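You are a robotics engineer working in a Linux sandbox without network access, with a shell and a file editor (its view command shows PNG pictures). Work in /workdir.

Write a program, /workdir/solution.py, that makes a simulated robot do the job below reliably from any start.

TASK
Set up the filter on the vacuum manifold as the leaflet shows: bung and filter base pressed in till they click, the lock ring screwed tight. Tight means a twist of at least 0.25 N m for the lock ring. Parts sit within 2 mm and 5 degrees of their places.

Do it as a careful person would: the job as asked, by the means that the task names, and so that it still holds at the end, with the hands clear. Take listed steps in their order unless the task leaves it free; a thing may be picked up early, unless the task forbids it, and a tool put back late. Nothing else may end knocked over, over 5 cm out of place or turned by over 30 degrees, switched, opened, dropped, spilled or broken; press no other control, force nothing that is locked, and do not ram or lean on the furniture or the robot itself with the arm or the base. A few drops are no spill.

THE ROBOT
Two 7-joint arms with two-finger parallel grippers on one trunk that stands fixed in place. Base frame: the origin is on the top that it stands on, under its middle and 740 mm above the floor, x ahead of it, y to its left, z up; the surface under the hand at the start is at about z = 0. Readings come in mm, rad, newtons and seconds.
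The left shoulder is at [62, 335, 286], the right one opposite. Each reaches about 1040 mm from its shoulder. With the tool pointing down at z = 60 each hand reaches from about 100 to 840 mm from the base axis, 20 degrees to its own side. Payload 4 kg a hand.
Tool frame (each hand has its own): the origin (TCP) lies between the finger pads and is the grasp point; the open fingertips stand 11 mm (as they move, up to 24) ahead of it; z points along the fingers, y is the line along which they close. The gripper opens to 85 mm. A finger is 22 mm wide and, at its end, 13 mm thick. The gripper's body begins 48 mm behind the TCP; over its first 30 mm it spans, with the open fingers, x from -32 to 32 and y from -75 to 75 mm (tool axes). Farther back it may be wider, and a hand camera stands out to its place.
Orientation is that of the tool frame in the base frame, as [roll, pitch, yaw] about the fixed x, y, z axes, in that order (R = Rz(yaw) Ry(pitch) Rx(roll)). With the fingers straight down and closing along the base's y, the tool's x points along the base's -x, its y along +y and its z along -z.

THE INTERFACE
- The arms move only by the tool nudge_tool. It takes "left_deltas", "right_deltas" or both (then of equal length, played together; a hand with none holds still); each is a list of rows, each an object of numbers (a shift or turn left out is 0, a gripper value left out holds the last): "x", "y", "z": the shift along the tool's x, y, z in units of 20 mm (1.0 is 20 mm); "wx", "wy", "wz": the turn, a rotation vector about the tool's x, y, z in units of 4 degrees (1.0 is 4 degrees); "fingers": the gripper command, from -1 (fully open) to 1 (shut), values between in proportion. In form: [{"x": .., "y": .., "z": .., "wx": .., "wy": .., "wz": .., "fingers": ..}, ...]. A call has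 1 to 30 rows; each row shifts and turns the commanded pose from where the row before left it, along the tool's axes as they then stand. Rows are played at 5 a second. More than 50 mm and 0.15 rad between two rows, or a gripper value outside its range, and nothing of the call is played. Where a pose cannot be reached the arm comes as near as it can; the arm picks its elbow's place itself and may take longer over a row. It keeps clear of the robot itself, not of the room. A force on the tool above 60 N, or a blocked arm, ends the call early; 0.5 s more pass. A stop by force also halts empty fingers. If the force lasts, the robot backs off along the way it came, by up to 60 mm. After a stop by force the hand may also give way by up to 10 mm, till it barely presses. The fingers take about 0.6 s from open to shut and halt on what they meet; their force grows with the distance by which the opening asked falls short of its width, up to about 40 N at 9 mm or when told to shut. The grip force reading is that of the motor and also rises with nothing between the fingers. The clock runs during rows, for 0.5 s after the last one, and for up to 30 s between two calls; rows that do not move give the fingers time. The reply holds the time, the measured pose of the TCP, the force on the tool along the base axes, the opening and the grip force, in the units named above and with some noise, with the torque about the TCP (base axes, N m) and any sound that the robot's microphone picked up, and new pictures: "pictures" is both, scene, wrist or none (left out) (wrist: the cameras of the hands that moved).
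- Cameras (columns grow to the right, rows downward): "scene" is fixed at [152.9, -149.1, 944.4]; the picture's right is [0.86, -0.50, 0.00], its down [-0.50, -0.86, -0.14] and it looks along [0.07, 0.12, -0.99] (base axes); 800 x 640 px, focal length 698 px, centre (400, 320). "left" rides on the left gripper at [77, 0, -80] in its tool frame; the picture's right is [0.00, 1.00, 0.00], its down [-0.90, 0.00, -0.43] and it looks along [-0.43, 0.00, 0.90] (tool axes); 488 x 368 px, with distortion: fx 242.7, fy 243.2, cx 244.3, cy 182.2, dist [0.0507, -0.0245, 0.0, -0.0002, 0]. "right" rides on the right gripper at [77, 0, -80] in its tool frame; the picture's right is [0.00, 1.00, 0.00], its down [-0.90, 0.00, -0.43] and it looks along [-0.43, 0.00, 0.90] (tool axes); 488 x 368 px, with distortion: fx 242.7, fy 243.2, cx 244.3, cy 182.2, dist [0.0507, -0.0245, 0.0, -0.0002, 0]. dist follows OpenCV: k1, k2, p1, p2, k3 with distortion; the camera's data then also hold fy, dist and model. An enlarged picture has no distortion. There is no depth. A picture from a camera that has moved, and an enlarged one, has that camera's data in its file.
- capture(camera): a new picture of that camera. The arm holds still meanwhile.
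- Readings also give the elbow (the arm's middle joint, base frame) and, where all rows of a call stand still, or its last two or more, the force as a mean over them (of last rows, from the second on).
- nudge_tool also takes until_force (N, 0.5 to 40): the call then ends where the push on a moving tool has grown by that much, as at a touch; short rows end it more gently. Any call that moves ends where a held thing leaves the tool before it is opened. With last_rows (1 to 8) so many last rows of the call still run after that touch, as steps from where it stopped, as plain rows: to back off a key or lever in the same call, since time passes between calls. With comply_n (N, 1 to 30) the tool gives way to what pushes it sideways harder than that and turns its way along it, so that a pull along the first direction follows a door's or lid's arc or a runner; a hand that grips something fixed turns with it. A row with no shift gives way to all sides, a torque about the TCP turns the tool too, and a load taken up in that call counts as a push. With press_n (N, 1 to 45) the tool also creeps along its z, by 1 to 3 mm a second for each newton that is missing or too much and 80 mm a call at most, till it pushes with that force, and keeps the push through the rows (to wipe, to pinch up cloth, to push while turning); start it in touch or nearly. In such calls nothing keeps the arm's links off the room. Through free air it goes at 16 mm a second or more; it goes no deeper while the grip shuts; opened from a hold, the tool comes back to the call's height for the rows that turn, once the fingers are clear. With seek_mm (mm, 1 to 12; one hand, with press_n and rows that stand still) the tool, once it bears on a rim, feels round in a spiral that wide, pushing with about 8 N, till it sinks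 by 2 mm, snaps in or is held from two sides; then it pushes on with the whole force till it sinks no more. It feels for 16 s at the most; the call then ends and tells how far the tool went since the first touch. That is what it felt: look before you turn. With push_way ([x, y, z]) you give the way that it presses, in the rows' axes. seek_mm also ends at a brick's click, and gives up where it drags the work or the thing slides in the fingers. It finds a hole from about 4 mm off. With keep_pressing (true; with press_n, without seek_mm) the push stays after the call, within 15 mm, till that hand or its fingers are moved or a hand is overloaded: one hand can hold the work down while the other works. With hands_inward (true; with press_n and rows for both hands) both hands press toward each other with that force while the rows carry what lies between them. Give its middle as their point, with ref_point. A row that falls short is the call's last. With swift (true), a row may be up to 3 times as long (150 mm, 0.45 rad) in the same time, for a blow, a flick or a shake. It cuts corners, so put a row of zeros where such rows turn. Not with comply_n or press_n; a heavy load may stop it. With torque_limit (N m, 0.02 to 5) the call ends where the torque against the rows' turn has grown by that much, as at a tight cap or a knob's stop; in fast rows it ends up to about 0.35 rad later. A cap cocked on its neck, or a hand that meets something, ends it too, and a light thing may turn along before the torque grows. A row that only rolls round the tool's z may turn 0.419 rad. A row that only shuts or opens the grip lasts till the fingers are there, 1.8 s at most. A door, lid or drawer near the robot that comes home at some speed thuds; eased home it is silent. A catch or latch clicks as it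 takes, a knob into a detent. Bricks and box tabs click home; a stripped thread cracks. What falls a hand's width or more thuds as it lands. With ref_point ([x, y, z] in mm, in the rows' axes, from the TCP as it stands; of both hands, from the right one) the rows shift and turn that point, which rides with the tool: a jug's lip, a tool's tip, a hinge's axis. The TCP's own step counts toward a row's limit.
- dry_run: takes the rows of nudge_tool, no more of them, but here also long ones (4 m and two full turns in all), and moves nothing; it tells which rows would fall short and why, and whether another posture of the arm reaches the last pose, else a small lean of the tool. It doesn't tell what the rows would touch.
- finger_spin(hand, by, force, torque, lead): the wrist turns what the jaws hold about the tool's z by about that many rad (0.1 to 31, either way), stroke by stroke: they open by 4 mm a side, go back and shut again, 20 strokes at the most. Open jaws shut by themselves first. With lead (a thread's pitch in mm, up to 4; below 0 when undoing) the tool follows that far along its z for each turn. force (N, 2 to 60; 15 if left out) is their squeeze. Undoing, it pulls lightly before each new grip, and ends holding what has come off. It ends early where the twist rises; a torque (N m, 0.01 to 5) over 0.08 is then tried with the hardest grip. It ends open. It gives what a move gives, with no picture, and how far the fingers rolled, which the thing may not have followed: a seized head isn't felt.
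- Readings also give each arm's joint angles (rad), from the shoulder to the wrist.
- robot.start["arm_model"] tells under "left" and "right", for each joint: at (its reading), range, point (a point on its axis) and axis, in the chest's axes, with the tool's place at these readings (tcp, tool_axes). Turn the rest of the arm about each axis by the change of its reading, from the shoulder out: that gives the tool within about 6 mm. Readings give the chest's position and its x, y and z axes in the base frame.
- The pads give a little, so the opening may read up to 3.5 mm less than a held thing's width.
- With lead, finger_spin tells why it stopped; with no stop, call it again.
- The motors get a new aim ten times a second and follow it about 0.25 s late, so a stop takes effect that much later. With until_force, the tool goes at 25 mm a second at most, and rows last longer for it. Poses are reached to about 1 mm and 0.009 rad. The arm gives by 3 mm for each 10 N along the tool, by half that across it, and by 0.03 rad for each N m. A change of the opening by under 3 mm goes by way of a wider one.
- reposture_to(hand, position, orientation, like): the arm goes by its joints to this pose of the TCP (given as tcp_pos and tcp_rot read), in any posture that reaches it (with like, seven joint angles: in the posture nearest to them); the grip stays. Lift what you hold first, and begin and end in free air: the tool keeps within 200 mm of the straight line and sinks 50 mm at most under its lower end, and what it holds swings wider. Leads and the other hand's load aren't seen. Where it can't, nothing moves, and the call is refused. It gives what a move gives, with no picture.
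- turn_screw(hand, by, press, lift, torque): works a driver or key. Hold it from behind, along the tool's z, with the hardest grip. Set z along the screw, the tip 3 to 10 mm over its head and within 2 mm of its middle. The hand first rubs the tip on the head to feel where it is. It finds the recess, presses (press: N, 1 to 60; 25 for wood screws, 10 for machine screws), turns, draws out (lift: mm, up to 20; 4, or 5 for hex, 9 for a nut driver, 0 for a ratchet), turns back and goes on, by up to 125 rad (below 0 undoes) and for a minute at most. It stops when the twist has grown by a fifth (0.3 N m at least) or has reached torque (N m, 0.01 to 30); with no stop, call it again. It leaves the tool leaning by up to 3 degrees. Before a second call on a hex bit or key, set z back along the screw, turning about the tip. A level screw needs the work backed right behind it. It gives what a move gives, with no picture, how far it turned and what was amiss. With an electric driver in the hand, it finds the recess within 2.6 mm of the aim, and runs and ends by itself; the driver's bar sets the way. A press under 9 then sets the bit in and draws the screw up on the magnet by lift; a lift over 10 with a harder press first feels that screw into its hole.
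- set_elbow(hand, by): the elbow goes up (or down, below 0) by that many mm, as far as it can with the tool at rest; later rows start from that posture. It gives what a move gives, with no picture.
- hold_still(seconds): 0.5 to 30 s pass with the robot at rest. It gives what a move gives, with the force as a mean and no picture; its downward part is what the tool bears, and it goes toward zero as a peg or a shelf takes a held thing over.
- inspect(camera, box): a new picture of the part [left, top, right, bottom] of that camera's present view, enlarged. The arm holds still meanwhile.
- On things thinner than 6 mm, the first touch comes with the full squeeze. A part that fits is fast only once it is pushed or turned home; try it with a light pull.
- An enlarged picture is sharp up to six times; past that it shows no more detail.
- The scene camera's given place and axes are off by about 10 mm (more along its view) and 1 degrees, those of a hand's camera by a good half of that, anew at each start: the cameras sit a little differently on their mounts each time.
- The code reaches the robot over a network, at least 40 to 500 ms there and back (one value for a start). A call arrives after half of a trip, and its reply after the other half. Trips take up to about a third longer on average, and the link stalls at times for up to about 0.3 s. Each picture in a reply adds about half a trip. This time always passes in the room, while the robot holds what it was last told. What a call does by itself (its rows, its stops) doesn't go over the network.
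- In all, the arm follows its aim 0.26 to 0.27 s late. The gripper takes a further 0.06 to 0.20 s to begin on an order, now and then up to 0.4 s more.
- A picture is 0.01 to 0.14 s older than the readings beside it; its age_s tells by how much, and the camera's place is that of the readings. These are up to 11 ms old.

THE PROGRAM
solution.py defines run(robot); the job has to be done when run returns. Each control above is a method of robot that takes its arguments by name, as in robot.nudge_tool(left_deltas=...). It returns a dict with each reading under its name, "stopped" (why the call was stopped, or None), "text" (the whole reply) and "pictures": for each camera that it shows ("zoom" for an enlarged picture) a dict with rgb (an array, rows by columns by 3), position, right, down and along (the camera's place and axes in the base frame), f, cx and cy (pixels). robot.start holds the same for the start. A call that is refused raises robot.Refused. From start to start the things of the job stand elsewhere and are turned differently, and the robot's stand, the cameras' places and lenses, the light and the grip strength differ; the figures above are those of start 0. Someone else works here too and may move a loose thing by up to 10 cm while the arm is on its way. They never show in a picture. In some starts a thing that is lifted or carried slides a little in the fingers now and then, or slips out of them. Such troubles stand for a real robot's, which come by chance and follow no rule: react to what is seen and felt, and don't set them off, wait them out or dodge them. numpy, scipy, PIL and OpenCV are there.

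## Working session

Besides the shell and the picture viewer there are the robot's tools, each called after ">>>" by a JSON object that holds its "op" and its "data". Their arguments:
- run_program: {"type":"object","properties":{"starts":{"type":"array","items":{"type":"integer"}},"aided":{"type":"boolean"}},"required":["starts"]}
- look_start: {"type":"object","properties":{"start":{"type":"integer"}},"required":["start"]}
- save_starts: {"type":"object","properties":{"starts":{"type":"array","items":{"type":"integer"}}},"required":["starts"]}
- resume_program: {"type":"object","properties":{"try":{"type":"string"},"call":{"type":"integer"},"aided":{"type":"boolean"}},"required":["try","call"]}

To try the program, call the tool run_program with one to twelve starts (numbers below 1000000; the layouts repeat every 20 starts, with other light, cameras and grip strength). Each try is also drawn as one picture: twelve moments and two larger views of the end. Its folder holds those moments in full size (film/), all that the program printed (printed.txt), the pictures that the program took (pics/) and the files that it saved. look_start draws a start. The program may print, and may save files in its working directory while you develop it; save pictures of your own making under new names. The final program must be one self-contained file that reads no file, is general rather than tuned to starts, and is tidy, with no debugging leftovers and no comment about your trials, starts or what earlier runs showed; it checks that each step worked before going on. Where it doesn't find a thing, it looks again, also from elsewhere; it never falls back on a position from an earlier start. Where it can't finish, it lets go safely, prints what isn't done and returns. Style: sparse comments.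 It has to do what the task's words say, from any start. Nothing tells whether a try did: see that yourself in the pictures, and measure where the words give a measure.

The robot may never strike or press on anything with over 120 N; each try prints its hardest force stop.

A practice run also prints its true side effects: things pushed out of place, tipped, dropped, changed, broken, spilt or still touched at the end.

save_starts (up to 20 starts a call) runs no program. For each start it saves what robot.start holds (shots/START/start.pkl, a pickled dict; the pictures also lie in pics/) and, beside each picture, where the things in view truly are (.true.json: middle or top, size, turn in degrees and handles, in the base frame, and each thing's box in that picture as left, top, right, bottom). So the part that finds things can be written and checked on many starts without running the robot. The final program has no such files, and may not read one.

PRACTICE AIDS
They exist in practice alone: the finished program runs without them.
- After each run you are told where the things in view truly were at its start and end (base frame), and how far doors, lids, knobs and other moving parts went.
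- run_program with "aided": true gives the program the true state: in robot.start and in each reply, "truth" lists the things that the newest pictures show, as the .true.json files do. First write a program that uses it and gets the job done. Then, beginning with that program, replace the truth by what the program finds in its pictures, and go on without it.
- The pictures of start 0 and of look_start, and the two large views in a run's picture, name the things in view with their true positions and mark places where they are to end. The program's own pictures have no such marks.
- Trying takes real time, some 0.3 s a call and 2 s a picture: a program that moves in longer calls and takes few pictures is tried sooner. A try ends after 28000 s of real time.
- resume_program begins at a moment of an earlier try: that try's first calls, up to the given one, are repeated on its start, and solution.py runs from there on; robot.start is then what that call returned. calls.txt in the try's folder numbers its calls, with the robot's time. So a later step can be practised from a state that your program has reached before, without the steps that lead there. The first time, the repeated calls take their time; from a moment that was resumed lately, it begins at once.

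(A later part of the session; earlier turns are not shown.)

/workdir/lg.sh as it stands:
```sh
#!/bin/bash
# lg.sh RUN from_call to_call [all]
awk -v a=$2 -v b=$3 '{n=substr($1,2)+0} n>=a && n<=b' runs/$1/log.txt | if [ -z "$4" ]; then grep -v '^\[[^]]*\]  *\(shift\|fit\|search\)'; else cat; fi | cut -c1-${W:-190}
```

>>> {"op": "run_program", "data": {"starts": [140,142,143,144,145,147,149,150,151,153,155,157]}}

```text
start 140: the program ran to its end; ended at 1061 s after 410 calls; force stops 0; side effects: none; picture: runs/050_start140/film.png
truly, at the start (base frame, mm): sintered filter disc middle [395.0, -166.0, 42.0], turned -74.0 degrees; filter funnel middle [373.0, 174.0, 43.0], turned -150.0 degrees; rubber bung middle [423.0, -4.0, 15.0], turned -34.0 degrees; filter base middle [297.0, -256.0, 36.0], turned -77.0 degrees; lock ring middle [220.0, 44.0, 11.0], turned 55.0 degrees; clear case cover middle [422.0, 365.0, 52.0], turned -90.0 degrees; filter leaflet middle [624.0, -30.0, 133.0], turned -90.0 degrees; test vial middle [295.0, 320.0, 31.0], turned -90.0 degrees; filter parts stand middle [428.0, -156.0, 19.0], turned -74.0 degrees; test vial middle [295.0, 390.0, 31.0], turned -90.0 degrees; black vial cap middle [235.0, 320.0, 7.0], turned -90.0 degrees; black vial cap middle [235.0, 390.0, 7.0], turned -90.0 degrees; test vial middle [295.0, 460.0, 31.0], turned -90.0 degrees
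truly, at the end (base frame, mm): sintered filter disc middle [350.0, -30.0, 126.0], turned -59.0 degrees; filter funnel middle [350.0, -30.0, 169.0], turned -166.0 degrees; rubber bung middle [350.0, -30.0, 63.0], turned -125.0 degrees; filter base middle [350.0, -30.0, 90.0], turned -62.0 degrees; lock ring middle [350.0, -30.0, 126.0], turned 32.0 degrees; clear case cover middle [422.0, 365.0, 52.0], turned -90.0 degrees; test vial middle [295.0, 460.0, 31.0], turned -90.0 degrees; kit leaflet middle [634.0, 640.0, 133.0], turned -90.0 degrees; test kit case middle [350.0, 640.0, 16.0], turned -90.0 degrees; test vial middle [295.0, 390.0, 31.0], turned -90.0 degrees; black vial cap middle [235.0, 460.0, 7.0], turned -90.0 degrees
The filter is set up.
sounds ['snap', 'snap', 'pop', 'snap'] calls 410 pics 39 cpu 295 time 1060.6

start 142: the program ran to its end; ended at 1137 s after 416 calls; force stops 0; side effects: none; picture: runs/050_start142/film.png
truly, at the start (base frame, mm): sintered filter disc middle [386.0, -180.0, 42.0], turned -81.0 degrees; filter funnel middle [267.0, 166.0, 43.0], turned 159.0 degrees; rubber bung middle [251.0, -12.0, 15.0], turned -44.0 degrees; filter base middle [270.0, -150.0, 36.0], turned -17.0 degrees; lock ring middle [176.0, 73.0, 11.0], turned 98.0 degrees; filter leaflet middle [612.0, -15.0, 133.0], turned -91.0 degrees; clear case cover middle [422.0, 365.0, 52.0], turned -90.0 degrees; filter parts stand middle [420.0, -175.0, 19.0], turned -81.0 degrees; test vial middle [295.0, 320.0, 31.0], turned -90.0 degrees; black vial cap middle [235.0, 320.0, 7.0], turned -90.0 degrees; test vial middle [295.0, 390.0, 31.0], turned -90.0 degrees; black vial cap middle [235.0, 390.0, 7.0], turned -90.0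 degrees
truly, at the end (base frame, mm): sintered filter disc middle [350.0, -30.0, 126.0], turned -66.0 degrees; filter funnel middle [350.0, -29.0, 169.0], turned 139.0 degrees; rubber bung middle [350.0, -30.0, 63.0], turned -105.0 degrees; filter base middle [350.0, -30.0, 90.0], turned -3.0 degrees; lock ring middle [350.0, -30.0, 126.0], turned 67.0 degrees; clear case cover middle [422.0, 365.0, 52.0], turned -90.0 degrees; test vial middle [295.0, 460.0, 31.0], turned -90.0 degrees; kit leaflet middle [634.0, 640.0, 133.0], turned -90.0 degrees; test vial middle [295.0, 390.0, 31.0], turned -90.0 degrees; black vial cap middle [235.0, 460.0, 7.0], turned -90.0 degrees
Trouble: the bung isn't where it seemed to be.
The filter is set up.
sounds ['snap', 'snap', 'pop', 'snap'] calls 416 pics 42 cpu 222 time 1136.5

start 143: the program ran to its end; ended at 1220 s after 453 calls; force stops 0; side effects: none; picture: runs/050_start143/film.png
truly, at the start (base frame, mm): sintered filter disc middle [314.0, -91.0, 42.0], turned -85.0 degrees; filter funnel middle [329.0, 183.0, 43.0], turned -1.0 degrees; rubber bung middle [278.0, 80.0, 15.0], turned 133.0 degrees; filter base middle [276.0, -209.0, 36.0], turned -103.0 degrees; lock ring middle [176.0, 92.0, 11.0], turned 127.0 degrees; filter leaflet middle [583.0, 88.0, 133.0], turned -92.0 degrees; filter parts stand middle [349.0, -88.0, 19.0], turned -85.0 degrees; clear case cover middle [422.0, 465.0, 52.0], turned -90.0 degrees; test vial middle [295.0, 420.0, 31.0], turned -90.0 degrees; black vial cap middle [235.0, 420.0, 7.0], turned -90.0 degrees; test vial middle [295.0, 490.0, 31.0], turned -90.0 degrees
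truly, at the end (base frame, mm): sintered filter disc middle [350.0, 70.0, 126.0], turned -73.0 degrees; filter funnel middle [350.0, 70.0, 169.0], turned -19.0 degrees; rubber bung middle [350.0, 70.0, 63.0], turned 132.0 degrees; filter base middle [350.0, 70.0, 90.0], turned -120.0 degrees; lock ring middle [350.0, 70.0, 126.0], turned 92.0 degrees; clear case cover middle [422.0, 465.0, 52.0], turned -90.0 degrees; test vial middle [295.0, 560.0, 31.0], turned -90.0 degrees; test vial middle [295.0, 490.0, 31.0], turned -90.0 degrees; test vial middle [295.0, 420.0, 31.0], turned -90.0 degrees; black vial cap middle [235.0, 560.0, 7.0], turned -90.0 degrees; black vial cap middle [235.0, 490.0, 7.0], turned -90.0 degrees; test kit case middle [350.0, 740.0, 16.0], turned -90.0 degrees; kit leaflet middle [634.0, 740.0, 133.0], turned -90.0 degrees
Trouble: the base isn't where it seemed to be.
The filter is set up.
sounds ['snap', 'snap', 'pop', 'snap'] calls 453 pics 43 cpu 250 time 1219.5

start 144: the program ran to its end; ended at 1025 s after 413 calls; force stops 0; side effects: none; picture: runs/050_start144/film.png
truly, at the start (base frame, mm): sintered filter disc middle [283.0, -17.0, 42.0], turned -79.0 degrees; filter funnel middle [122.0, 208.0, 43.0], turned 115.0 degrees; rubber bung middle [384.0, 95.0, 15.0], turned 115.0 degrees; filter base middle [398.0, 166.0, 36.0], turned 26.0 degrees; lock ring middle [374.0, -167.0, 11.0], turned -151.0 degrees; filter leaflet middle [563.0, 139.0, 133.0], turned -92.0 degrees; clear case cover middle [372.0, 515.0, 52.0], turned -90.0 degrees; filter parts stand middle [317.0, -10.0, 19.0], turned -79.0 degrees; test vial middle [245.0, 470.0, 31.0], turned -90.0 degrees; black vial cap middle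 [185.0, 470.0, 7.0], turned -90.0 degrees; test vial middle [245.0, 540.0, 31.0], turned -90.0 degrees
truly, at the end (base frame, mm): sintered filter disc middle [300.0, 120.0, 126.0], turned -66.0 degrees; filter funnel middle [300.0, 120.0, 169.0], turned 97.0 degrees; rubber bung middle [300.0, 120.0, 63.0], turned 143.0 degrees; filter base middle [300.0, 120.0, 90.0], turned 8.0 degrees; lock ring middle [300.0, 120.0, 126.0], turned -147.0 degrees; clear case cover middle [372.0, 515.0, 52.0], turned -90.0 degrees; test vial middle [245.0, 540.0, 31.0], turned -90.0 degrees; test vial middle [245.0, 610.0, 31.0], turned -90.0 degrees; test vial middle [245.0, 470.0, 31.0], turned -90.0 degrees; kit leaflet middle [584.0, 790.0, 133.0], turned -90.0 degrees
The filter is set up.
sounds ['snap', 'snap', 'pop', 'snap'] calls 413 pics 39 cpu 201 time 1024.7

start 145: the program ran to its end; ended at 427 s after 115 calls; force stops 0; side effects: none; picture: runs/050_start145/film.png
truly, at the start (base frame, mm): sintered filter disc middle [171.0, -26.0, 42.0], turned -106.0 degrees; filter funnel middle [152.0, 163.0, 43.0], turned 57.0 degrees; rubber bung middle [425.0, 283.0, 15.0], turned 164.0 degrees; filter base middle [302.0, -65.0, 36.0], turned -156.0 degrees; lock ring middle [286.0, 227.0, 11.0], turned 170.0 degrees; filter leaflet middle [462.0, -98.0, 133.0], turned -140.0 degrees; filter parts stand middle [204.0, -36.0, 19.0], turned -106.0 degrees; black vial cap middle [463.0, 414.0, 7.0], turned -135.0 degrees; black vial cap middle [513.0, 463.0, 7.0], turned -135.0 degrees; test vial middle [506.0, 371.0, 31.0], turned -135.0 degrees; test vial middle [555.0, 421.0, 31.0], turned -135.0 degrees; black vial cap middle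 [562.0, 513.0, 7.0], turned -135.0 degrees; test vial middle [605.0, 470.0, 31.0], turned -135.0 degrees; clear case cover middle [627.0, 313.0, 52.0], turned -135.0 degrees
truly, at the end (base frame, mm): sintered filter disc middle [171.0, -26.0, 42.0], turned -106.0 degrees; filter funnel middle [152.0, 163.0, 43.0], turned 57.0 degrees; rubber bung middle [297.0, 85.0, 63.0], turned 163.0 degrees; filter base middle [300.0, 300.0, 36.0], turned -95.0 degrees; lock ring middle [286.0, 227.0, 11.0], turned 170.0 degrees; test vial middle [506.0, 371.0, 31.0], turned -135.0 degrees; black vial cap middle [513.0, 463.0, 7.0], turned -135.0 degrees; black vial cap middle [463.0, 414.0, 7.0], turned -135.0 degrees; test vial middle [555.0, 421.0, 31.0], turned -135.0 degrees; black vial cap middle [562.0, 513.0, 7.0], turned -135.0 degrees; test vial middle [605.0, 470.0, 31.0], turned -135.0 degrees
Trouble: the right arm met something.
Trouble: the right hand didn't get there.
Trouble: there is no free way for the hand.
Trouble: there is no free way for the hand.
Trouble: there is no free way for the hand.
Trouble: there is no free way for the hand.
Trouble: there is no free way for the hand.
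Not done: the base isn't on; the disc isn't on; the funnel isn't on; the ring isn't on; the ring isn't tight; the bung isn't clicked in.
sounds ['snap'] calls 115 pics 28 cpu 213 time 426.3

start 147: the program ran to its end; ended at 1051 s after 413 calls; force stops 0; side effects: none; picture: runs/050_start147/film.png
truly, at the start (base frame, mm): sintered filter disc middle [297.0, -131.0, 42.0], turned -96.0 degrees; filter funnel middle [257.0, 187.0, 43.0], turned -166.0 degrees; rubber bung middle [212.0, 5.0, 15.0], turned 126.0 degrees; filter base middle [287.0, 65.0, 36.0], turned 90.0 degrees; lock ring middle [463.0, -56.0, 11.0], turned 102.0 degrees; filter parts stand middle [331.0, -135.0, 19.0], turned -96.0 degrees; clear case cover middle [422.0, 465.0, 52.0], turned -90.0 degrees; test vial middle [295.0, 420.0, 31.0], turned -90.0 degrees; filter leaflet middle [620.0, 22.0, 133.0], turned -92.0 degrees; black vial cap middle [235.0, 420.0, 7.0], turned -90.0 degrees; test vial middle [295.0, 490.0, 31.0], turned -90.0 degrees; black vial cap middle [235.0, 490.0, 7.0], turned -90.0 degrees; test vial middle [295.0, 560.0, 31.0], turned -90.0 degrees
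truly, at the end (base frame, mm): sintered filter disc middle [350.0, 70.0, 126.0], turned -86.0 degrees; filter funnel middle [349.0, 70.0, 169.0], turned 174.0 degrees; rubber bung middle [350.0, 70.0, 63.0], turned 125.0 degrees; filter base middle [350.0, 70.0, 90.0], turned 73.0 degrees; lock ring middle [350.0, 70.0, 126.0], turned 83.0 degrees; clear case cover middle [422.0, 465.0, 52.0], turned -90.0 degrees; test vial middle [295.0, 560.0, 31.0], turned -90.0 degrees; test vial middle [295.0, 490.0, 31.0], turned -90.0 degrees; test vial middle [295.0, 420.0, 31.0], turned -90.0 degrees; black vial cap middle [235.0, 560.0, 7.0], turned -90.0 degrees; black vial cap middle [235.0, 490.0, 7.0], turned -90.0 degrees; kit leaflet middle [634.0, 740.0, 133.0], turned -90.0 degrees; test kit case middle [350.0, 740.0, 16.0], turned -90.0 degrees
The filter is set up.
sounds ['snap', 'snap', 'pop', 'snap'] calls 413 pics 39 cpu 209 time 1051.0

start 149: the program ran to its end; ended at 1298 s after 464 calls; force stops 0; side effects: none; picture: runs/050_start149/film.png
truly, at the start (base frame, mm): sintered filter disc middle [250.0, -189.0, 42.0], turned -91.0 degrees; filter funnel middle [336.0, 193.0, 43.0], turned -136.0 degrees; rubber bung middle [251.0, 93.0, 15.0], turned -174.0 degrees; filter base middle [405.0, -132.0, 36.0], turned -23.0 degrees; lock ring middle [200.0, -28.0, 11.0], turned 100.0 degrees; filter leaflet middle [563.0, -110.0, 133.0], turned -91.0 degrees; clear case cover middle [422.0, 365.0, 52.0], turned -90.0 degrees; test vial middle [295.0, 320.0, 31.0], turned -90.0 degrees; filter parts stand middle [285.0, -190.0, 19.0], turned -91.0 degrees; black vial cap middle [235.0, 320.0, 7.0], turned -90.0 degrees
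truly, at the end (base frame, mm): sintered filter disc middle [350.0, -30.0, 126.0], turned -78.0 degrees; filter funnel middle [350.0, -30.0, 169.0], turned -156.0 degrees; rubber bung middle [350.0, -30.0, 63.0], turned 124.0 degrees; filter base middle [350.0, -30.0, 90.0], turned -8.0 degrees; lock ring middle [350.0, -30.0, 126.0], turned 105.0 degrees; clear case cover middle [422.0, 365.0, 52.0], turned -90.0 degrees; test vial middle [295.0, 460.0, 31.0], turned -90.0 degrees; kit leaflet middle [634.0, 640.0, 133.0], turned -90.0 degrees; test kit case middle [350.0, 640.0, 16.0], turned -90.0 degrees; test vial middle [295.0, 390.0, 31.0], turned -90.0 degrees
Trouble: the disc slipped out of the fingers.
Trouble: the funnel isn't where it seemed to be.
Trouble: the ring slipped out of the fingers.
The filter is set up.
sounds ['snap', 'snap', 'pop', 'thud', 'snap'] calls 464 pics 51 cpu 271 time 1297.7

start 150: the program ran to its end; ended at 1101 s after 442 calls; force stops 0; side effects: none; picture: runs/050_start150/film.png
truly, at the start (base frame, mm): sintered filter disc middle [330.0, -152.0, 42.0], turned -65.0 degrees; filter funnel middle [417.0, 234.0, 43.0], turned 11.0 degrees; rubber bung middle [216.0, -15.0, 15.0], turned -179.0 degrees; filter base middle [292.0, 195.0, 36.0], turned 98.0 degrees; lock ring middle [448.0, 51.0, 11.0], turned -169.0 degrees; clear case cover middle [422.0, 465.0, 52.0], turned -90.0 degrees; filter leaflet middle [605.0, 80.0, 133.0], turned -91.0 degrees; test vial middle [295.0, 420.0, 31.0], turned -90.0 degrees; filter parts stand middle [361.0, -137.0, 19.0], turned -65.0 degrees; test vial middle [295.0, 490.0, 31.0], turned -90.0 degrees; black vial cap middle [235.0, 420.0, 7.0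], turned -90.0 degrees
truly, at the end (base frame, mm): sintered filter disc middle [350.0, 70.0, 126.0], turned -49.0 degrees; filter funnel middle [350.0, 70.0, 169.0], turned -6.0 degrees; rubber bung middle [350.0, 70.0, 63.0], turned 106.0 degrees; filter base middle [350.0, 70.0, 90.0], turned 83.0 degrees; lock ring middle [350.0, 70.0, 126.0], turned 166.0 degrees; clear case cover middle [422.0, 465.0, 52.0], turned -90.0 degrees; test vial middle [295.0, 490.0, 31.0], turned -90.0 degrees; test vial middle [295.0, 420.0, 31.0], turned -90.0 degrees; kit leaflet middle [634.0, 740.0, 133.0], turned -90.0 degrees
The filter is set up.
sounds ['snap', 'snap', 'pop', 'snap'] calls 442 pics 39 cpu 215 time 1100.6

start 151: the program ran to its end; ended at 1021 s after 412 calls; force stops 0; side effects: none; picture: runs/050_start151/film.png
truly, at the start (base frame, mm): sintered filter disc middle [350.0, -192.0, 42.0], turned -109.0 degrees; filter funnel middle [465.0, -71.0, 43.0], turned -48.0 degrees; rubber bung middle [208.0, 186.0, 15.0], turned -18.0 degrees; filter base middle [390.0, 145.0, 36.0], turned -19.0 degrees; lock ring middle [158.0, -81.0, 11.0], turned -4.0 degrees; clear case cover middle [422.0, 365.0, 52.0], turned -90.0 degrees; filter parts stand middle [384.0, -203.0, 19.0], turned -109.0 degrees; test vial middle [295.0, 320.0, 31.0], turned -90.0 degrees; filter leaflet middle [625.0, -31.0, 133.0], turned -91.0 degrees; test vial middle [295.0, 390.0, 31.0], turned -90.0 degrees; black vial cap middle [235.0, 320.0, 7.0], turned -90.0 degrees; black vial cap middle [235.0, 390.0, 7.0], turned -90.0 degrees; test vial middle [295.0, 460.0, 31.0], turned -90.0 degrees; black vial cap middle [235.0, 460.0, 7.0],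 turned -90.0 degrees
truly, at the end (base frame, mm): sintered filter disc middle [350.0, -30.0, 126.0], turned -94.0 degrees; filter funnel middle [350.0, -30.0, 169.0], turned -35.0 degrees; rubber bung middle [350.0, -30.0, 63.0], turned -109.0 degrees; filter base middle [350.0, -30.0, 90.0], turned -35.0 degrees; lock ring middle [350.0, -30.0, 126.0], turned 16.0 degrees; clear case cover middle [422.0, 365.0, 52.0], turned -90.0 degrees; test vial middle [295.0, 460.0, 31.0], turned -90.0 degrees; test kit case middle [350.0, 640.0, 16.0], turned -90.0 degrees; kit leaflet middle [634.0, 640.0, 133.0], turned -90.0 degrees; test vial middle [295.0, 390.0, 31.0], turned -90.0 degrees; black vial cap middle [235.0, 460.0, 7.0], turned -90.0 degrees
The filter is set up.
sounds ['snap', 'snap', 'pop', 'snap'] calls 412 pics 39 cpu 208 time 1021.3

start 153: the program ran to its end; ended at 160 s after 34 calls; force stops 0; side effects: none; picture: runs/050_start153/film.png
truly, at the start (base frame, mm): sintered filter disc middle [346.0, -136.0, 42.0], turned -74.0 degrees; filter funnel middle [403.0, 205.0, 43.0], turned 77.0 degrees; rubber bung middle [182.0, 162.0, 15.0], turned 138.0 degrees; filter base middle [117.0, -35.0, 36.0], turned 61.0 degrees; lock ring middle [210.0, -22.0, 11.0], turned -127.0 degrees; filter leaflet middle [604.0, 95.0, 133.0], turned -86.0 degrees; filter parts stand middle [379.0, -127.0, 19.0], turned -74.0 degrees; clear case cover middle [422.0, 465.0, 52.0], turned -90.0 degrees; test vial middle [295.0, 420.0, 31.0], turned -90.0 degrees; black vial cap middle [235.0, 420.0, 7.0], turned -90.0 degrees
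truly, at the end (base frame, mm): sintered filter disc middle [346.0, -136.0, 42.0], turned -74.0 degrees; filter funnel middle [403.0, 205.0, 43.0], turned 77.0 degrees; rubber bung middle [182.0, 162.0, 15.0], turned 138.0 degrees; filter base middle [117.0, -35.0, 36.0], turned 61.0 degrees; lock ring middle [210.0, -22.0, 11.0], turned -127.0 degrees; black vial cap middle [235.0, 420.0, 7.0], turned -90.0 degrees; test vial middle [295.0, 420.0, 31.0], turned -90.0 degrees; clear case cover middle [422.0, 465.0, 52.0], turned -90.0 degrees; filter parts stand middle [379.0, -127.0, 19.0], turned -74.0 degrees; filter leaflet middle [604.0, 95.0, 133.0], turned -86.0 degrees; kit leaflet middle [634.0, 740.0, 133.0], turned -90.0 degrees
Trouble: there is no free way for the hand.
Trouble: there is no free way for the hand.
Trouble: there is no free way for the hand.
Trouble: there is no free way for the hand.
Trouble: there is no free way for the hand.
Not done: the bung isn't on; the base isn't on; the disc isn't on; the funnel isn't on; the ring isn't on; the ring isn't tight; the bung isn't clicked in.
sounds [] calls 34 pics 17 cpu 208 time 159.2

start 155: the program ran to its end; ended at 984 s after 413 calls; force stops 0; side effects: none; picture: runs/050_start155/film.png
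truly, at the start (base frame, mm): sintered filter disc middle [362.0, -216.0, 42.0], turned -111.0 degrees; filter funnel middle [279.0, 195.0, 43.0], turned 55.0 degrees; rubber bung middle [369.0, 144.0, 15.0], turned 54.0 degrees; filter base middle [266.0, -106.0, 36.0], turned -163.0 degrees; lock ring middle [222.0, 33.0, 11.0], turned 150.0 degrees; filter parts stand middle [395.0, -228.0, 19.0], turned -111.0 degrees; filter leaflet middle [608.0, 17.0, 133.0], turned -89.0 degrees; clear case cover middle [422.0, 365.0, 52.0], turned -90.0 degrees; test vial middle [295.0, 320.0, 31.0], turned -90.0 degrees; test vial middle [295.0, 390.0, 31.0], turned -90.0 degrees; black vial cap middle [235.0, 320.0, 7.0], turned -90.0 degrees
truly, at the end (base frame, mm): sintered filter disc middle [350.0, -30.0, 126.0], turned -96.0 degrees; filter funnel middle [350.0, -30.0, 169.0], turned 40.0 degrees; rubber bung middle [350.0, -30.0, 63.0], turned -6.0 degrees; filter base middle [350.0, -30.0, 90.0], turned -147.0 degrees; lock ring middle [350.0, -30.0, 126.0], turned 155.0 degrees; clear case cover middle [422.0, 365.0, 52.0], turned -90.0 degrees; test vial middle [295.0, 460.0, 31.0], turned -90.0 degrees; test kit case middle [350.0, 640.0, 16.0], turned -90.0 degrees; kit leaflet middle [634.0, 640.0, 133.0], turned -90.0 degrees; test vial middle [295.0, 390.0, 31.0], turned -90.0 degrees; black vial cap middle [235.0, 460.0, 7.0], turned -90.0 degrees
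The filter is set up.
sounds ['snap', 'snap', 'pop', 'snap'] calls 413 pics 39 cpu 196 time 983.6

start 157: the program ran to its end; ended at 1067 s after 439 calls; force stops 0; side effects: none; picture: runs/050_start157/film.png
truly, at the start (base frame, mm): sintered filter disc middle [379.0, -123.0, 42.0], turned -83.0 degrees; filter funnel middle [412.0, 217.0, 43.0], turned 32.0 degrees; rubber bung middle [270.0, 211.0, 15.0], turned -73.0 degrees; filter base middle [223.0, -77.0, 36.0], turned -38.0 degrees; lock ring middle [129.0, 81.0, 11.0], turned 10.0 degrees; clear case cover middle [422.0, 465.0, 52.0], turned -90.0 degrees; filter parts stand middle [414.0, -119.0, 19.0], turned -83.0 degrees; test vial middle [295.0, 420.0, 31.0], turned -90.0 degrees; test vial middle [295.0, 490.0, 31.0], turned -90.0 degrees; filter leaflet middle [624.0, 70.0, 133.0], turned -90.0 degrees; black vial cap middle [235.0, 420.0, 7.0], turned -90.0 degrees; test vial middle [295.0, 560.0, 31.0], turned -90.0 degrees; black vial cap middle [235.0, 490.0, 7.0], turned -90.0 degrees; black vial cap middle [235.0, 560.0, 7.0], turned -90.0 degrees
truly, at the end (base frame, mm): sintered filter disc middle [350.0, 69.0, 126.0], turned -119.0 degrees; filter funnel middle [350.0, 70.0, 169.0], turned 19.0 degrees; rubber bung middle [350.0, 70.0, 63.0], turned -73.0 degrees; filter base middle [350.0, 70.0, 90.0], turned -22.0 degrees; lock ring middle [350.0, 70.0, 126.0], turned -27.0 degrees; clear case cover middle [422.0, 465.0, 52.0], turned -90.0 degrees; test vial middle [295.0, 560.0, 31.0], turned -90.0 degrees; test vial middle [295.0, 490.0, 31.0], turned -90.0 degrees; test vial middle [295.0, 420.0, 31.0], turned -90.0 degrees; black vial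 cap middle [235.0, 560.0, 7.0], turned -90.0 degrees; black vial cap middle [235.0, 490.0, 7.0], turned -90.0 degrees; kit leaflet middle [634.0, 740.0, 133.0], turned -90.0 degrees; test kit case middle [350.0, 740.0, 16.0], turned -90.0 degrees
Trouble: the disc slipped out of the fingers.
Trouble: the funnel isn't where it seemed to be.
The filter is set up.
sounds ['snap', 'snap', 'pop', 'snap'] calls 439 pics 47 cpu 243 time 1066.5
```

```bash
cd /workdir; cp -r src tmp/src_050; grep -c leant runs/050_*/log.txt; W=220 ./lg.sh 050_start153 0 40 | head -90
```

```text
runs/050_start140/log.txt:0
runs/050_start142/log.txt:0
runs/050_start143/log.txt:0
runs/050_start144/log.txt:0
runs/050_start145/log.txt:3
runs/050_start147/log.txt:0
runs/050_start149/log.txt:0
runs/050_start150/log.txt:0
runs/050_start151/log.txt:0
runs/050_start153/log.txt:0
runs/050_start155/log.txt:0
runs/050_start157/log.txt:0
[1 0s cpu11]   noticed ['leaflet', 'manifold']
[1 0s cpu11] === step; stack [] []
[1 0s cpu12]   plan left [400. 540. 410.] h-60 t0 way [410] from q [-0.41  0.5  -0.97  1.52  0.42  1.34  2.54] 1.2s
[2 16s cpu14]   plan right [ 400. -540.  410.] h60 t0 way [410, 410] from q [ 0.17  0.62 -0.54  1.22  0.3   1.39  2.46] 1.4s
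[3 23s cpu14] find_port
[4 23s cpu14]   noticed ['leaflet', 'manifold']
[4 23s cpu15]   plan left [330.  87. 256.] h-42 t0 way [410, 256] from q [-0.89  0.23 -0.46  1.29  0.1   1.64  1.51] 0.6s
[6 30s cpu17]   noticed ['manifold']
[7 30s cpu19]   adjust_cameras [346.31  68.29  66.  ] miss [0.] [-0. -0.  0.] [0. 0. 0.] [0. 0. 0.] [0. 0. 0.] 0.1s
[7 30s cpu20]   plan left [399.  58. 236.] h-122 t0 way [236] from q [ 0.02  0.31 -0.91  1.8   0.26  1.16 -0.27] 0.5s
[9 39s cpu22]   adjust_cameras [350.17  70.8   66.  ] miss [0. 0.] [-3.67 -1.01  0.1 ] [ 0.04 -0.15 -0.06] [0. 0. 0.] [0. 0. 0.] 0.1s
[9 39s cpu22]   plan left [338.  79. 136.] h-122 t0 way [136] from q [-0.04  0.65 -1.19  1.62  0.62  1.31  0.89] 0.4s
[11 44s cpu25]   adjust_cameras [350.05  69.98  66.  ] miss [0.   0.01 0.01] [-2.04 -2.89  5.48] [ 0.02 -0.33 -0.14] [0. 0. 0.] [0. 0. 0.] 0.3s
[11 44s cpu26]   plan left [372.  64. 121.] h-42 t0 way [121] from q [ 0.    0.67 -1.1   1.98  0.73  0.97  0.68] 0.6s
[13 52s cpu28]   adjust_cameras [349.93  69.83  66.  ] miss [0.01 0.01 0.01 0.01] [-2.75 -2.96  6.35] [ 0.06 -0.11 -0.24] [0. 0. 0.] [0. 0. 0.] 0.2s
[13 52s cpu29]   plan left [340.  75. 136.] h38 t0 way [136] from q [ 0.23  0.59 -0.69  1.89  0.49  0.84 -0.43] 0.6s
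[15 60s cpu31]   adjust_cameras [349.96  69.92  66.  ] miss [0.07 0.07 0.01 0.08 0.08] [-2.55 -2.65  6.51] [ 0.13 -0.17 -0.18] [0. 0. 0.] [0. 0. 0.] 0.2s
[15 60s cpu32]   plan left [364.  11. 236.] h38 t0 way [236] from q [ 0.49  0.42 -0.33  1.98  0.2   0.76 -1.59] 0.4s
[17 65s cpu34]   adjust_cameras [349.97  69.87  66.  ] miss [0.17 0.08 0.07 0.13 0.09 0.1 ] [-2.02 -2.57  6.27] [ 0.17 -0.34  0.02] [0. 0. 0.] [0. 0. 0.] 0.2s
[17 65s cpu35]   plan left [400. 540. 410.] h0 t0 way [410, 410] from q [ 0.56  0.41 -0.35  1.61  0.15  1.15 -1.6 ] 1.2s
[18 75s cpu36]   plan right [338.  54. 256.] h54 t0 way [410, 256] from q [-0.55  0.21  0.02  1.29 -0.01  1.64  1.61] 0.7s
[20 81s cpu39]   adjust_cameras [349.97  69.88  66.  ] miss [0.18 0.08 0.07 0.13 0.09 0.1  0.  ] [-2.02 -2.57  6.27] [ 0.17 -0.34  0.02] [7.7  2.52 0.78] [-0.12  0.28  0.06] 0.3s
[20 81s cpu39]   plan right [353. 124. 236.] h-26 t0 way [236] from q [ 0.62  0.49 -0.51  1.45  0.25  1.27 -0.21] 0.4s
[22 88s cpu41]   adjust_cameras [349.97  69.87  66.  ] miss [0.18 0.08 0.06 0.13 0.09 0.1  0.01 0.01] [-2.02 -2.57  6.27] [ 0.17 -0.34  0.01] [7.56 2.17 2.32] [-0.12  0.29  0.08] 0.3s
[22 88s cpu42]   plan right [344.  56. 136.] h-26 t0 way [136] from q [ 0.91  0.61 -0.15  1.25  0.09  1.29 -1.49] 0.3s
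[24 94s cpu44]   adjust_cameras [349.98  69.88  66.  ] miss [0.17 0.08 0.07 0.13 0.09 0.1  0.01 0.01 0.01] [-2.01 -2.57  6.28] [ 0.17 -0.35  0.02] [8.78 1.8  2.76] [-0.17  0.04  0.04] 0.3s
[24 94s cpu45]   plan right [353.  92. 121.] h54 t0 way [135, 121] from q [ 0.82  0.59 -0.17  1.65  0.13  0.91 -1.49] 0.6s
[26 101s cpu47]   adjust_cameras [349.95  69.81  66.  ] miss [0.16 0.09 0.09 0.12 0.17 0.08 0.05 0.08 0.15 0.17] [-2.11 -2.58  6.32] [ 0.17 -0.3  -0.03] [8.98 1.22 2.65] [-0.31  0.04 -0.12] 0.4s
[26 101s cpu48]   plan right [346.  59. 136.] h134 t0 way [136, 136] from q [ 0.66  0.74 -0.51  1.52  0.4   0.99 -0.33] 0.6s
[28 108s cpu50]   adjust_cameras [349.97  69.78  66.  ] miss [0.14 0.09 0.14 0.12 0.19 0.07 0.05 0.08 0.19 0.11 0.08] [-2.09 -2.54  6.42] [ 0.19 -0.31 -0.03] [9.03 0.84 2.33] [-0.41  0.04 -0.14] 0.4s
[28 108s cpu51]   plan right [407.  90. 236.] h134 t0 way [236] from q [ 0.41  0.77 -0.89  1.62  0.66  1.07  0.85] 0.3s
[30 114s cpu53]   adjust_cameras [349.95  69.77  66.  ] miss [0.15 0.1  0.14 0.12 0.22 0.07 0.23 0.14 0.11 0.04 0.1  0.1 ] [-2.13 -2.57  6.39] [ 0.18 -0.29 -0.05] [8.45 0.71 2.51] [-0.46  0.22 -0.35] 0.5s
[30 114s cpu53] === step; stack [] []
[30 114s cpu54]   plan right [ 400. -540.  410.] h30 t0 way [410, 410] from q [ 0.44  0.79 -0.93  1.21  0.61  1.43  1.05] 1.0s
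[32 125s cpu74]   noticed ['stand', 'bung', 'base', 'disc', 'funnel', 'ring']
[32 125s cpu74] take bung
[32 125s cpu79]   plan right [186. 157.  78.] h60 t0 way [78] from q [-0.92  0.24 -0.48  1.28  0.11  1.66  0.97] 4.3s
[32 125s cpu82]   plan right [186. 157. 250.] h60 t0 way [412, 250] from q [-0.92  0.24 -0.48  1.28  0.11  1.66  0.97] 2.8s
[34 159s cpu83]   noticed ['bung', 'ring']
[34 159s cpu166] FAILED in plan there is no free way for the hand
[34 159s cpu172] FAILED in plan there is no free way for the hand
[34 159s cpu172] FAILED in take there is no free way for the hand
[34 159s cpu172] === step; stack [] []
[34 159s cpu179] FAILED in plan there is no free way for the hand
[34 159s cpu179] === step; stack [] []
[34 159s cpu187] FAILED in plan there is no free way for the hand
[34 159s cpu187] === step; stack [] []
[34 159s cpu194] FAILED in plan there is no free way for the hand
[34 159s cpu194] === step; stack [] []
[34 159s cpu201] FAILED in plan there is no free way for the hand
[34 159s cpu208] FAILED in plan there is no free way for the hand
```

```bash
cd /workdir && W=230 ./lg.sh 050_start145 60 120 | head -120
```

```text
[61 215s cpu106]   fingers left 46 -> 45.7 0.0 at [296.3  85.2  90.2] F [ 0.18 -1.1  -0.17] 0.0s
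[62 217s cpu106] === step; stack ['bung'] ['snap']
[62 217s cpu107]   plan left [400. 540. 410.] h-60 t0 way [410] from q [ 0.89  0.33  0.11  2.11 -0.06  0.7   1.63] 1.2s
[64 224s cpu113]   noticed ['stand', 'base', 'disc', 'funnel', 'ring']
[64 224s cpu113] take base
[64 224s cpu115]   plan right [298. -62. 120.] h150 t-30 way [120] from q [ 0.25 -0.04 -0.04  1.56 -0.    1.61  0.75] 1.6s
[64 224s cpu116]   plan right [304. -66. 250.] h150 t0 way [250] from q [ 0.25 -0.04 -0.04  1.56 -0.    1.61  0.75] 1.3s
[66 237s cpu123]   noticed ['stand', 'base']
[66 237s cpu123]   plan right [295. -61. 120.] h150 t-30 way [251, 120] from q [ 0.52  0.21 -0.36  1.83  0.08  1.12  1.71] 0.6s
[73 260s cpu124]   fingers right 0 -> 46.8 39.7 at [294.9 -61.3  40.5] F [-0.14 -0.03  1.93] 0.0s
[75 264s cpu124] put_down right
[76 264s cpu127]   gauge base foot [-22.15   0.   -23.59] -> [-22.7    0.22 -22.82] turned 0.1
[76 264s cpu172]   plan right [404. 237. 122.] h150 t60 way [200, 200, 122] from q [ 1.11  0.57 -0.24  2.12  0.9   0.86  0.56] 3.5s
[79 308s cpu172]    ! ["stopped in row 12 (right hand): the force on the tool changed by as much as was asked; the commanded pose now lies on the row's line, as far along as "]
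[79 308s cpu172]   sink push 1.7 at [404.5 236.9  31.9] over 6.2 F [0.4 0.6 0.7] foot-axis [134.64 136.74  23.65] 0.0s
[79 308s cpu172] let_go right
[81 312s cpu172]   fingers right 59 -> 58.8 0.1 at [404.5 236.8  31.8] F [-0.2  -0.12 -0.02] 0.0s
[82 314s cpu172] === step; stack ['bung'] ['snap']
[82 314s cpu173]   plan right [ 350. -240.  410.] h60 t0 way [410, 410] from q [ 0.55  1.52 -0.7   0.36 -0.28  1.69  1.9 ] 0.9s
[84 321s cpu180]   noticed ['stand', 'base', 'disc', 'funnel', 'ring']
[84 321s cpu180] take base
[84 321s cpu181]   plan right [376. 250.  95.] h151 t-30 way [95] from q [-0.08 -0.02 -0.38  1.54 -0.01  1.62  0.74] 1.2s
[84 321s cpu184]   plan right [399. 237. 250.] h150 t0 way [412, 250] from q [-0.08 -0.02 -0.38  1.54 -0.01  1.62  0.74] 2.2s
[86 337s cpu187]   noticed ['base', 'ring']
[86 337s cpu188]   plan right [376. 250.  95.] h151 t-30 way [95] from q [ 0.9   1.03 -0.65  0.47  0.56  1.73  1.44] 0.7s
[93 356s cpu189]   fingers right 0 -> 47.2 39.8 at [376.8 250.1  36.5] F [-0.27 -0.15 -0.21] 0.0s
[95 359s cpu189] put_on right
[95 359s cpu192]   plan right [310.  85. 185.] h-180 t60 way [185, 185] from q [ 1.18  1.18 -0.4   0.75  0.86  1.5   1.08] 3.8s
[98 369s cpu193]   gauge base foot [-47.36  -0.    42.21] -> [-47.93   0.22  43.53] turned 0.2
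[105 387s cpu193]    ! ['the right upper arm leant on something, up to 13 N']
[106 389s cpu193]    ! ['the right upper arm leant on something, up to 13 N']
[106 389s cpu193] FAILED in sink the right arm met something
[106 389s cpu193] FAILED in put_on the right arm met something
[106 389s cpu193] === step; stack ['bung'] ['snap']
[106 389s cpu193] put_down right
[107 389s cpu194]   gauge base foot [-47.93   0.22  43.53] -> [-47.97   0.28  43.71] turned 0.1
[107 389s cpu207]   plan right [312. 293. 153.] h150 t60 way [200, 200, 153] from q [ 0.37  1.41 -1.03  0.87  0.16  1.79  2.05] 8.5s
[108 407s cpu207]    ! ['the right upper arm leant on something, up to 13 N']
[110 415s cpu207]    ! ["stopped in row 13 (right hand): the force on the tool changed by as much as was asked; the commanded pose now lies on the row's line, as far along as "]
[110 415s cpu207]   sink push 1.7 at [311.2 293.6  63.4] over 5.9 F [-0.8  0.   0.7] foot-axis [  2.7  215.56  -0.1 ] 0.0s
[110 415s cpu207] let_go right
[112 419s cpu207]   fingers right 59 -> 58.7 0.0 at [311.2 293.6  63.3] F [-0.25  0.21  0.18] 0.0s
[113 421s cpu208]   plan right [ 350. -240.  410.] h60 t0 way [410, 410, 410] from q [ 0.55  1.45 -1.02  0.7  -0.01  1.36  1.73] 1.3s
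[114 425s cpu209]    ! ['right hand out of reach, approached as far as the arm can: row 10 (row 10: joint 4 at its end (1 is at the shoulder); short by 16.0 mm and 0.0 rad)']
[115 426s cpu209] === step; stack ['bung'] ['snap']
[115 426s cpu209] FAILED in plan there is no free way for the hand
[115 426s cpu209] === step; stack ['bung'] ['snap']
[115 426s cpu210] FAILED in plan there is no free way for the hand
[115 426s cpu210] === step; stack ['bung'] ['snap']
[115 426s cpu211] FAILED in plan there is no free way for the hand
[115 426s cpu211] === step; stack ['bung'] ['snap']
[115 426s cpu212] FAILED in plan there is no free way for the hand
[115 426s cpu212] === step; stack ['bung'] ['snap']
[115 426s cpu212] FAILED in plan there is no free way for the hand
[115 426s cpu213] FAILED in plan there is no free way for the hand
```

```bash
cd /workdir && ls runs/050_start153 | head -50; cat t37.py; cat fake.py; sed -n 30,36p runs/050_start153/calls.txt | cut -c1-300; W=260 ./lg.sh 050_start145 96 106 all
```

```text
calls.txt
film
film.png
log.txt
pics
printed.txt
solution.py
state0001.pkl
state0030.pkl
state0034.pkl
v0001_notice.jpg
v0001_notice.pkl
v0004_notice.jpg
v0004_notice.pkl
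v0006_notice.jpg
v0006_notice.pkl
v0007_port.jpg
v0007_port.pkl
v0009_port.jpg
v0009_port.pkl
v0011_port.jpg
v0011_port.pkl
v0013_port.jpg
v0013_port.pkl
v0015_port.jpg
v0015_port.pkl
v0017_port.jpg
v0017_port.pkl
v0020_port.jpg
v0020_port.pkl
v0022_port.jpg
v0022_port.pkl
v0024_port.jpg
v0024_port.pkl
v0026_port.jpg
v0026_port.pkl
v0028_port.jpg
v0028_port.pkl
v0030_port.jpg
v0030_port.pkl
v0032_notice.jpg
v0032_notice.pkl
v0034_notice.jpg
v0034_notice.pkl
from tv import *
run=sys.argv[1]; name=sys.argv[2]; ns=eval(sys.argv[3]); stn=int(sys.argv[4])
j=job(int(run.split('start')[1]))
st=pickle.load(open(f'runs/{run}/state{stn:04d}.pkl','rb')); j.stack,j.scene_error,j.axis=st[1:4]; j.shaken=True
ims=[]
for n,pic,cam,Ts,truth,arms in saved(run,'notice'):
    if n not in ns: continue
    j.things.clear(); j.things.update(st[0]); j.things.pop(name,None)
    c,cast=cast_for(run,cam,arms); v=View(pic,cam,cast)
    for a,(P,_) in zip(j.arms,arms):
        q=min(a.postures(P),key=lambda q:abs(q[2])+abs(q[4])); j.link.reading.update({a.side+'_joint angles':q,a.side+'_tcp_pos':P[:3,3],a.side+'_tcp_rot':Rotation.from_matrix(P[:3,:3]).as_euler('xyz')})
    if c=='scene': area=BENCH if np.ptp(pic['rgb'].shape) else BENCH
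    else: P=arms[c=='right'][0]; area=at_height(P@pose((-15,0,0)),0)[:2,3]+[[-170],[170]]
    t=time.process_time(); r=j.notice(v,[name],area,name)
    T=j.things.get(name); print(n,c,r,'' if T is None else (SHAPES[name].centre(T),round(tilt_of(T)),round(heading_of(T[:3,2])),round(v.fit(SHAPES[name],T)[0],2)),f'{time.process_time()-t:.0f}s',flush=True)
    rgb=(pic['rgb']*(0.5+0.5*v.paints[SHAPES[name].paint][...,None])).astype(np.uint8)
    ims.append(cv2.resize(draw(v,rgb,[(name,T)],2),(533,420),interpolation=cv2.INTER_AREA))
mont(ims,3)
from tv import *
class Fake:
    """kinematics only"""
    class Refused(Exception): pass
    def __init__(s,i): s.start,s.T=start(i); s.r=dict(s.start); s.cmd={}
    def bind(s,j): s.arms={a.side:a for a in j.arms}; s.cmd={k:a.pose for k,a in s.arms.items()}
    def set(s,h,T,q):
        s.cmd[h]=T; s.r.update({h+'_tcp_pos':T[:3,3],h+'_tcp_rot':Rotation.from_matrix(T[:3,:3]).as_euler('xyz'),h+'_joint angles':q})
    def nudge_tool(s,**k):
        h='left' if 'left_deltas' in k else 'right'; a=s.arms[h]; T=s.cmd[h]; q=np.array(s.r[h+'_joint angles'])
        for r in k[h+'_deltas']:
            T=T@pose([20*r.get(x,0) for x in 'xyz'],turn([np.radians(4*r.get('w'+x,0)) for x in 'xyz'])); q=a.solve(q,T)
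            if a.margin(q)<0: print('  LIMIT',h,q)
            if 'fingers' in r: s.r[h+'_opening']=max((1-r['fingers'])*42.5,s.width)
        s.set(h,T,q); return dict(s.r,text='',stopped=None)
    width=0
    def reposture_to(s,hand,position,orientation,like):
        s.set(hand,pose(position,Rotation.from_euler('xyz',orientation).as_matrix()),np.array(like)); return dict(s.r,text='',stopped=None)
def desc(T): return f"h{heading_of(np.cross(T[:3,1],-UP)):.0f}/t{np.degrees(np.arcsin(np.clip(T[2,0],-1,1))):.0f}"
def setup(i):
    r=Fake(i); j=Job(r); r.bind(j); th=pickle.load(open(f'tmp/things{i}.pkl','rb')); T=r.T
    off=np.r_[SHAPES['stand'].centre(th['stand'])[:2]-T[NM['stand']]['centre'][:2],0]
    L=T[NM['leaflet']]; A=leaning(L['yaw']+90); j.things['leaflet']=pose(np.r_[L['centre'][:2],0]-A[:,0]*96.5,A)
    M=th['manifold']; M=M if M[0,1]>0 else M@pose((0,0,0),leaning(180)); j.things['manifold']=shifted(M,-off); j.things['stand']=shifted(th['stand'],-off); j.axis=j.things['manifold'][:3,3]; j.things['port']=pose(j.axis)
    for n in PARTS: j.things[n]=SHAPES[n].resting(np.array(T[NM[n]]['centre'][:2]),0,180*(n=='base' and i==5),38*(n=='disc'))
    return r,j
30 114.5 s inspect
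31 124.7 s nudge_tool
32 125.1 s inspect
33 159.2 s nudge_tool
34 159.6 s inspect
[98 369s cpu193]    fit base 0.77 [295.3   85.54 157.75] moved [-0.72  0.23 -1.16] tilt 0.4 
[98 369s cpu193]    fit base 0.77 [295.28  85.56 157.58] moved [-0.75  0.24  0.68] tilt 0.4 
[98 369s cpu193]    fit base 0.76 [295.25  85.58 157.44] moved [-0.78  0.26  2.53] tilt 0.3 
[98 369s cpu193]    fit base 0.50 [294.62  85.44 153.84] moved [-1.41  0.13  0.93] tilt 0.1 
[98 369s cpu193]    fit base 0.42 [294.17  85.46 150.64] moved [-1.85  0.15 -0.26] tilt 0.0 
[98 369s cpu193]    fit base 0.28 [295.59  85.37 148.85] moved [-0.44  0.05 -0.06] tilt 0.5 
[98 369s cpu193]    fit base 0.27 [295.31  85.55 146.12] moved [-0.72  0.23 -0.78] tilt 0.3 
[98 369s cpu193]   gauge base foot [-47.36  -0.    42.21] -> [-47.93   0.22  43.53] turned 0.2
[104 383s cpu193]      shift [  0.   0. -12.] -> [310.1  84.7 131.1] [-0.32  0.04 -1.09] 
[105 387s cpu193]    ! ['the right upper arm leant on something, up to 13 N']
[106 389s cpu193]    ! ['the right upper arm leant on something, up to 13 N']
[106 389s cpu193] FAILED in sink the right arm met something
[106 389s cpu193] FAILED in put_on the right arm met something
[106 389s cpu193] === step; stack ['bung'] ['snap']
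[106 389s cpu193] put_down right
```

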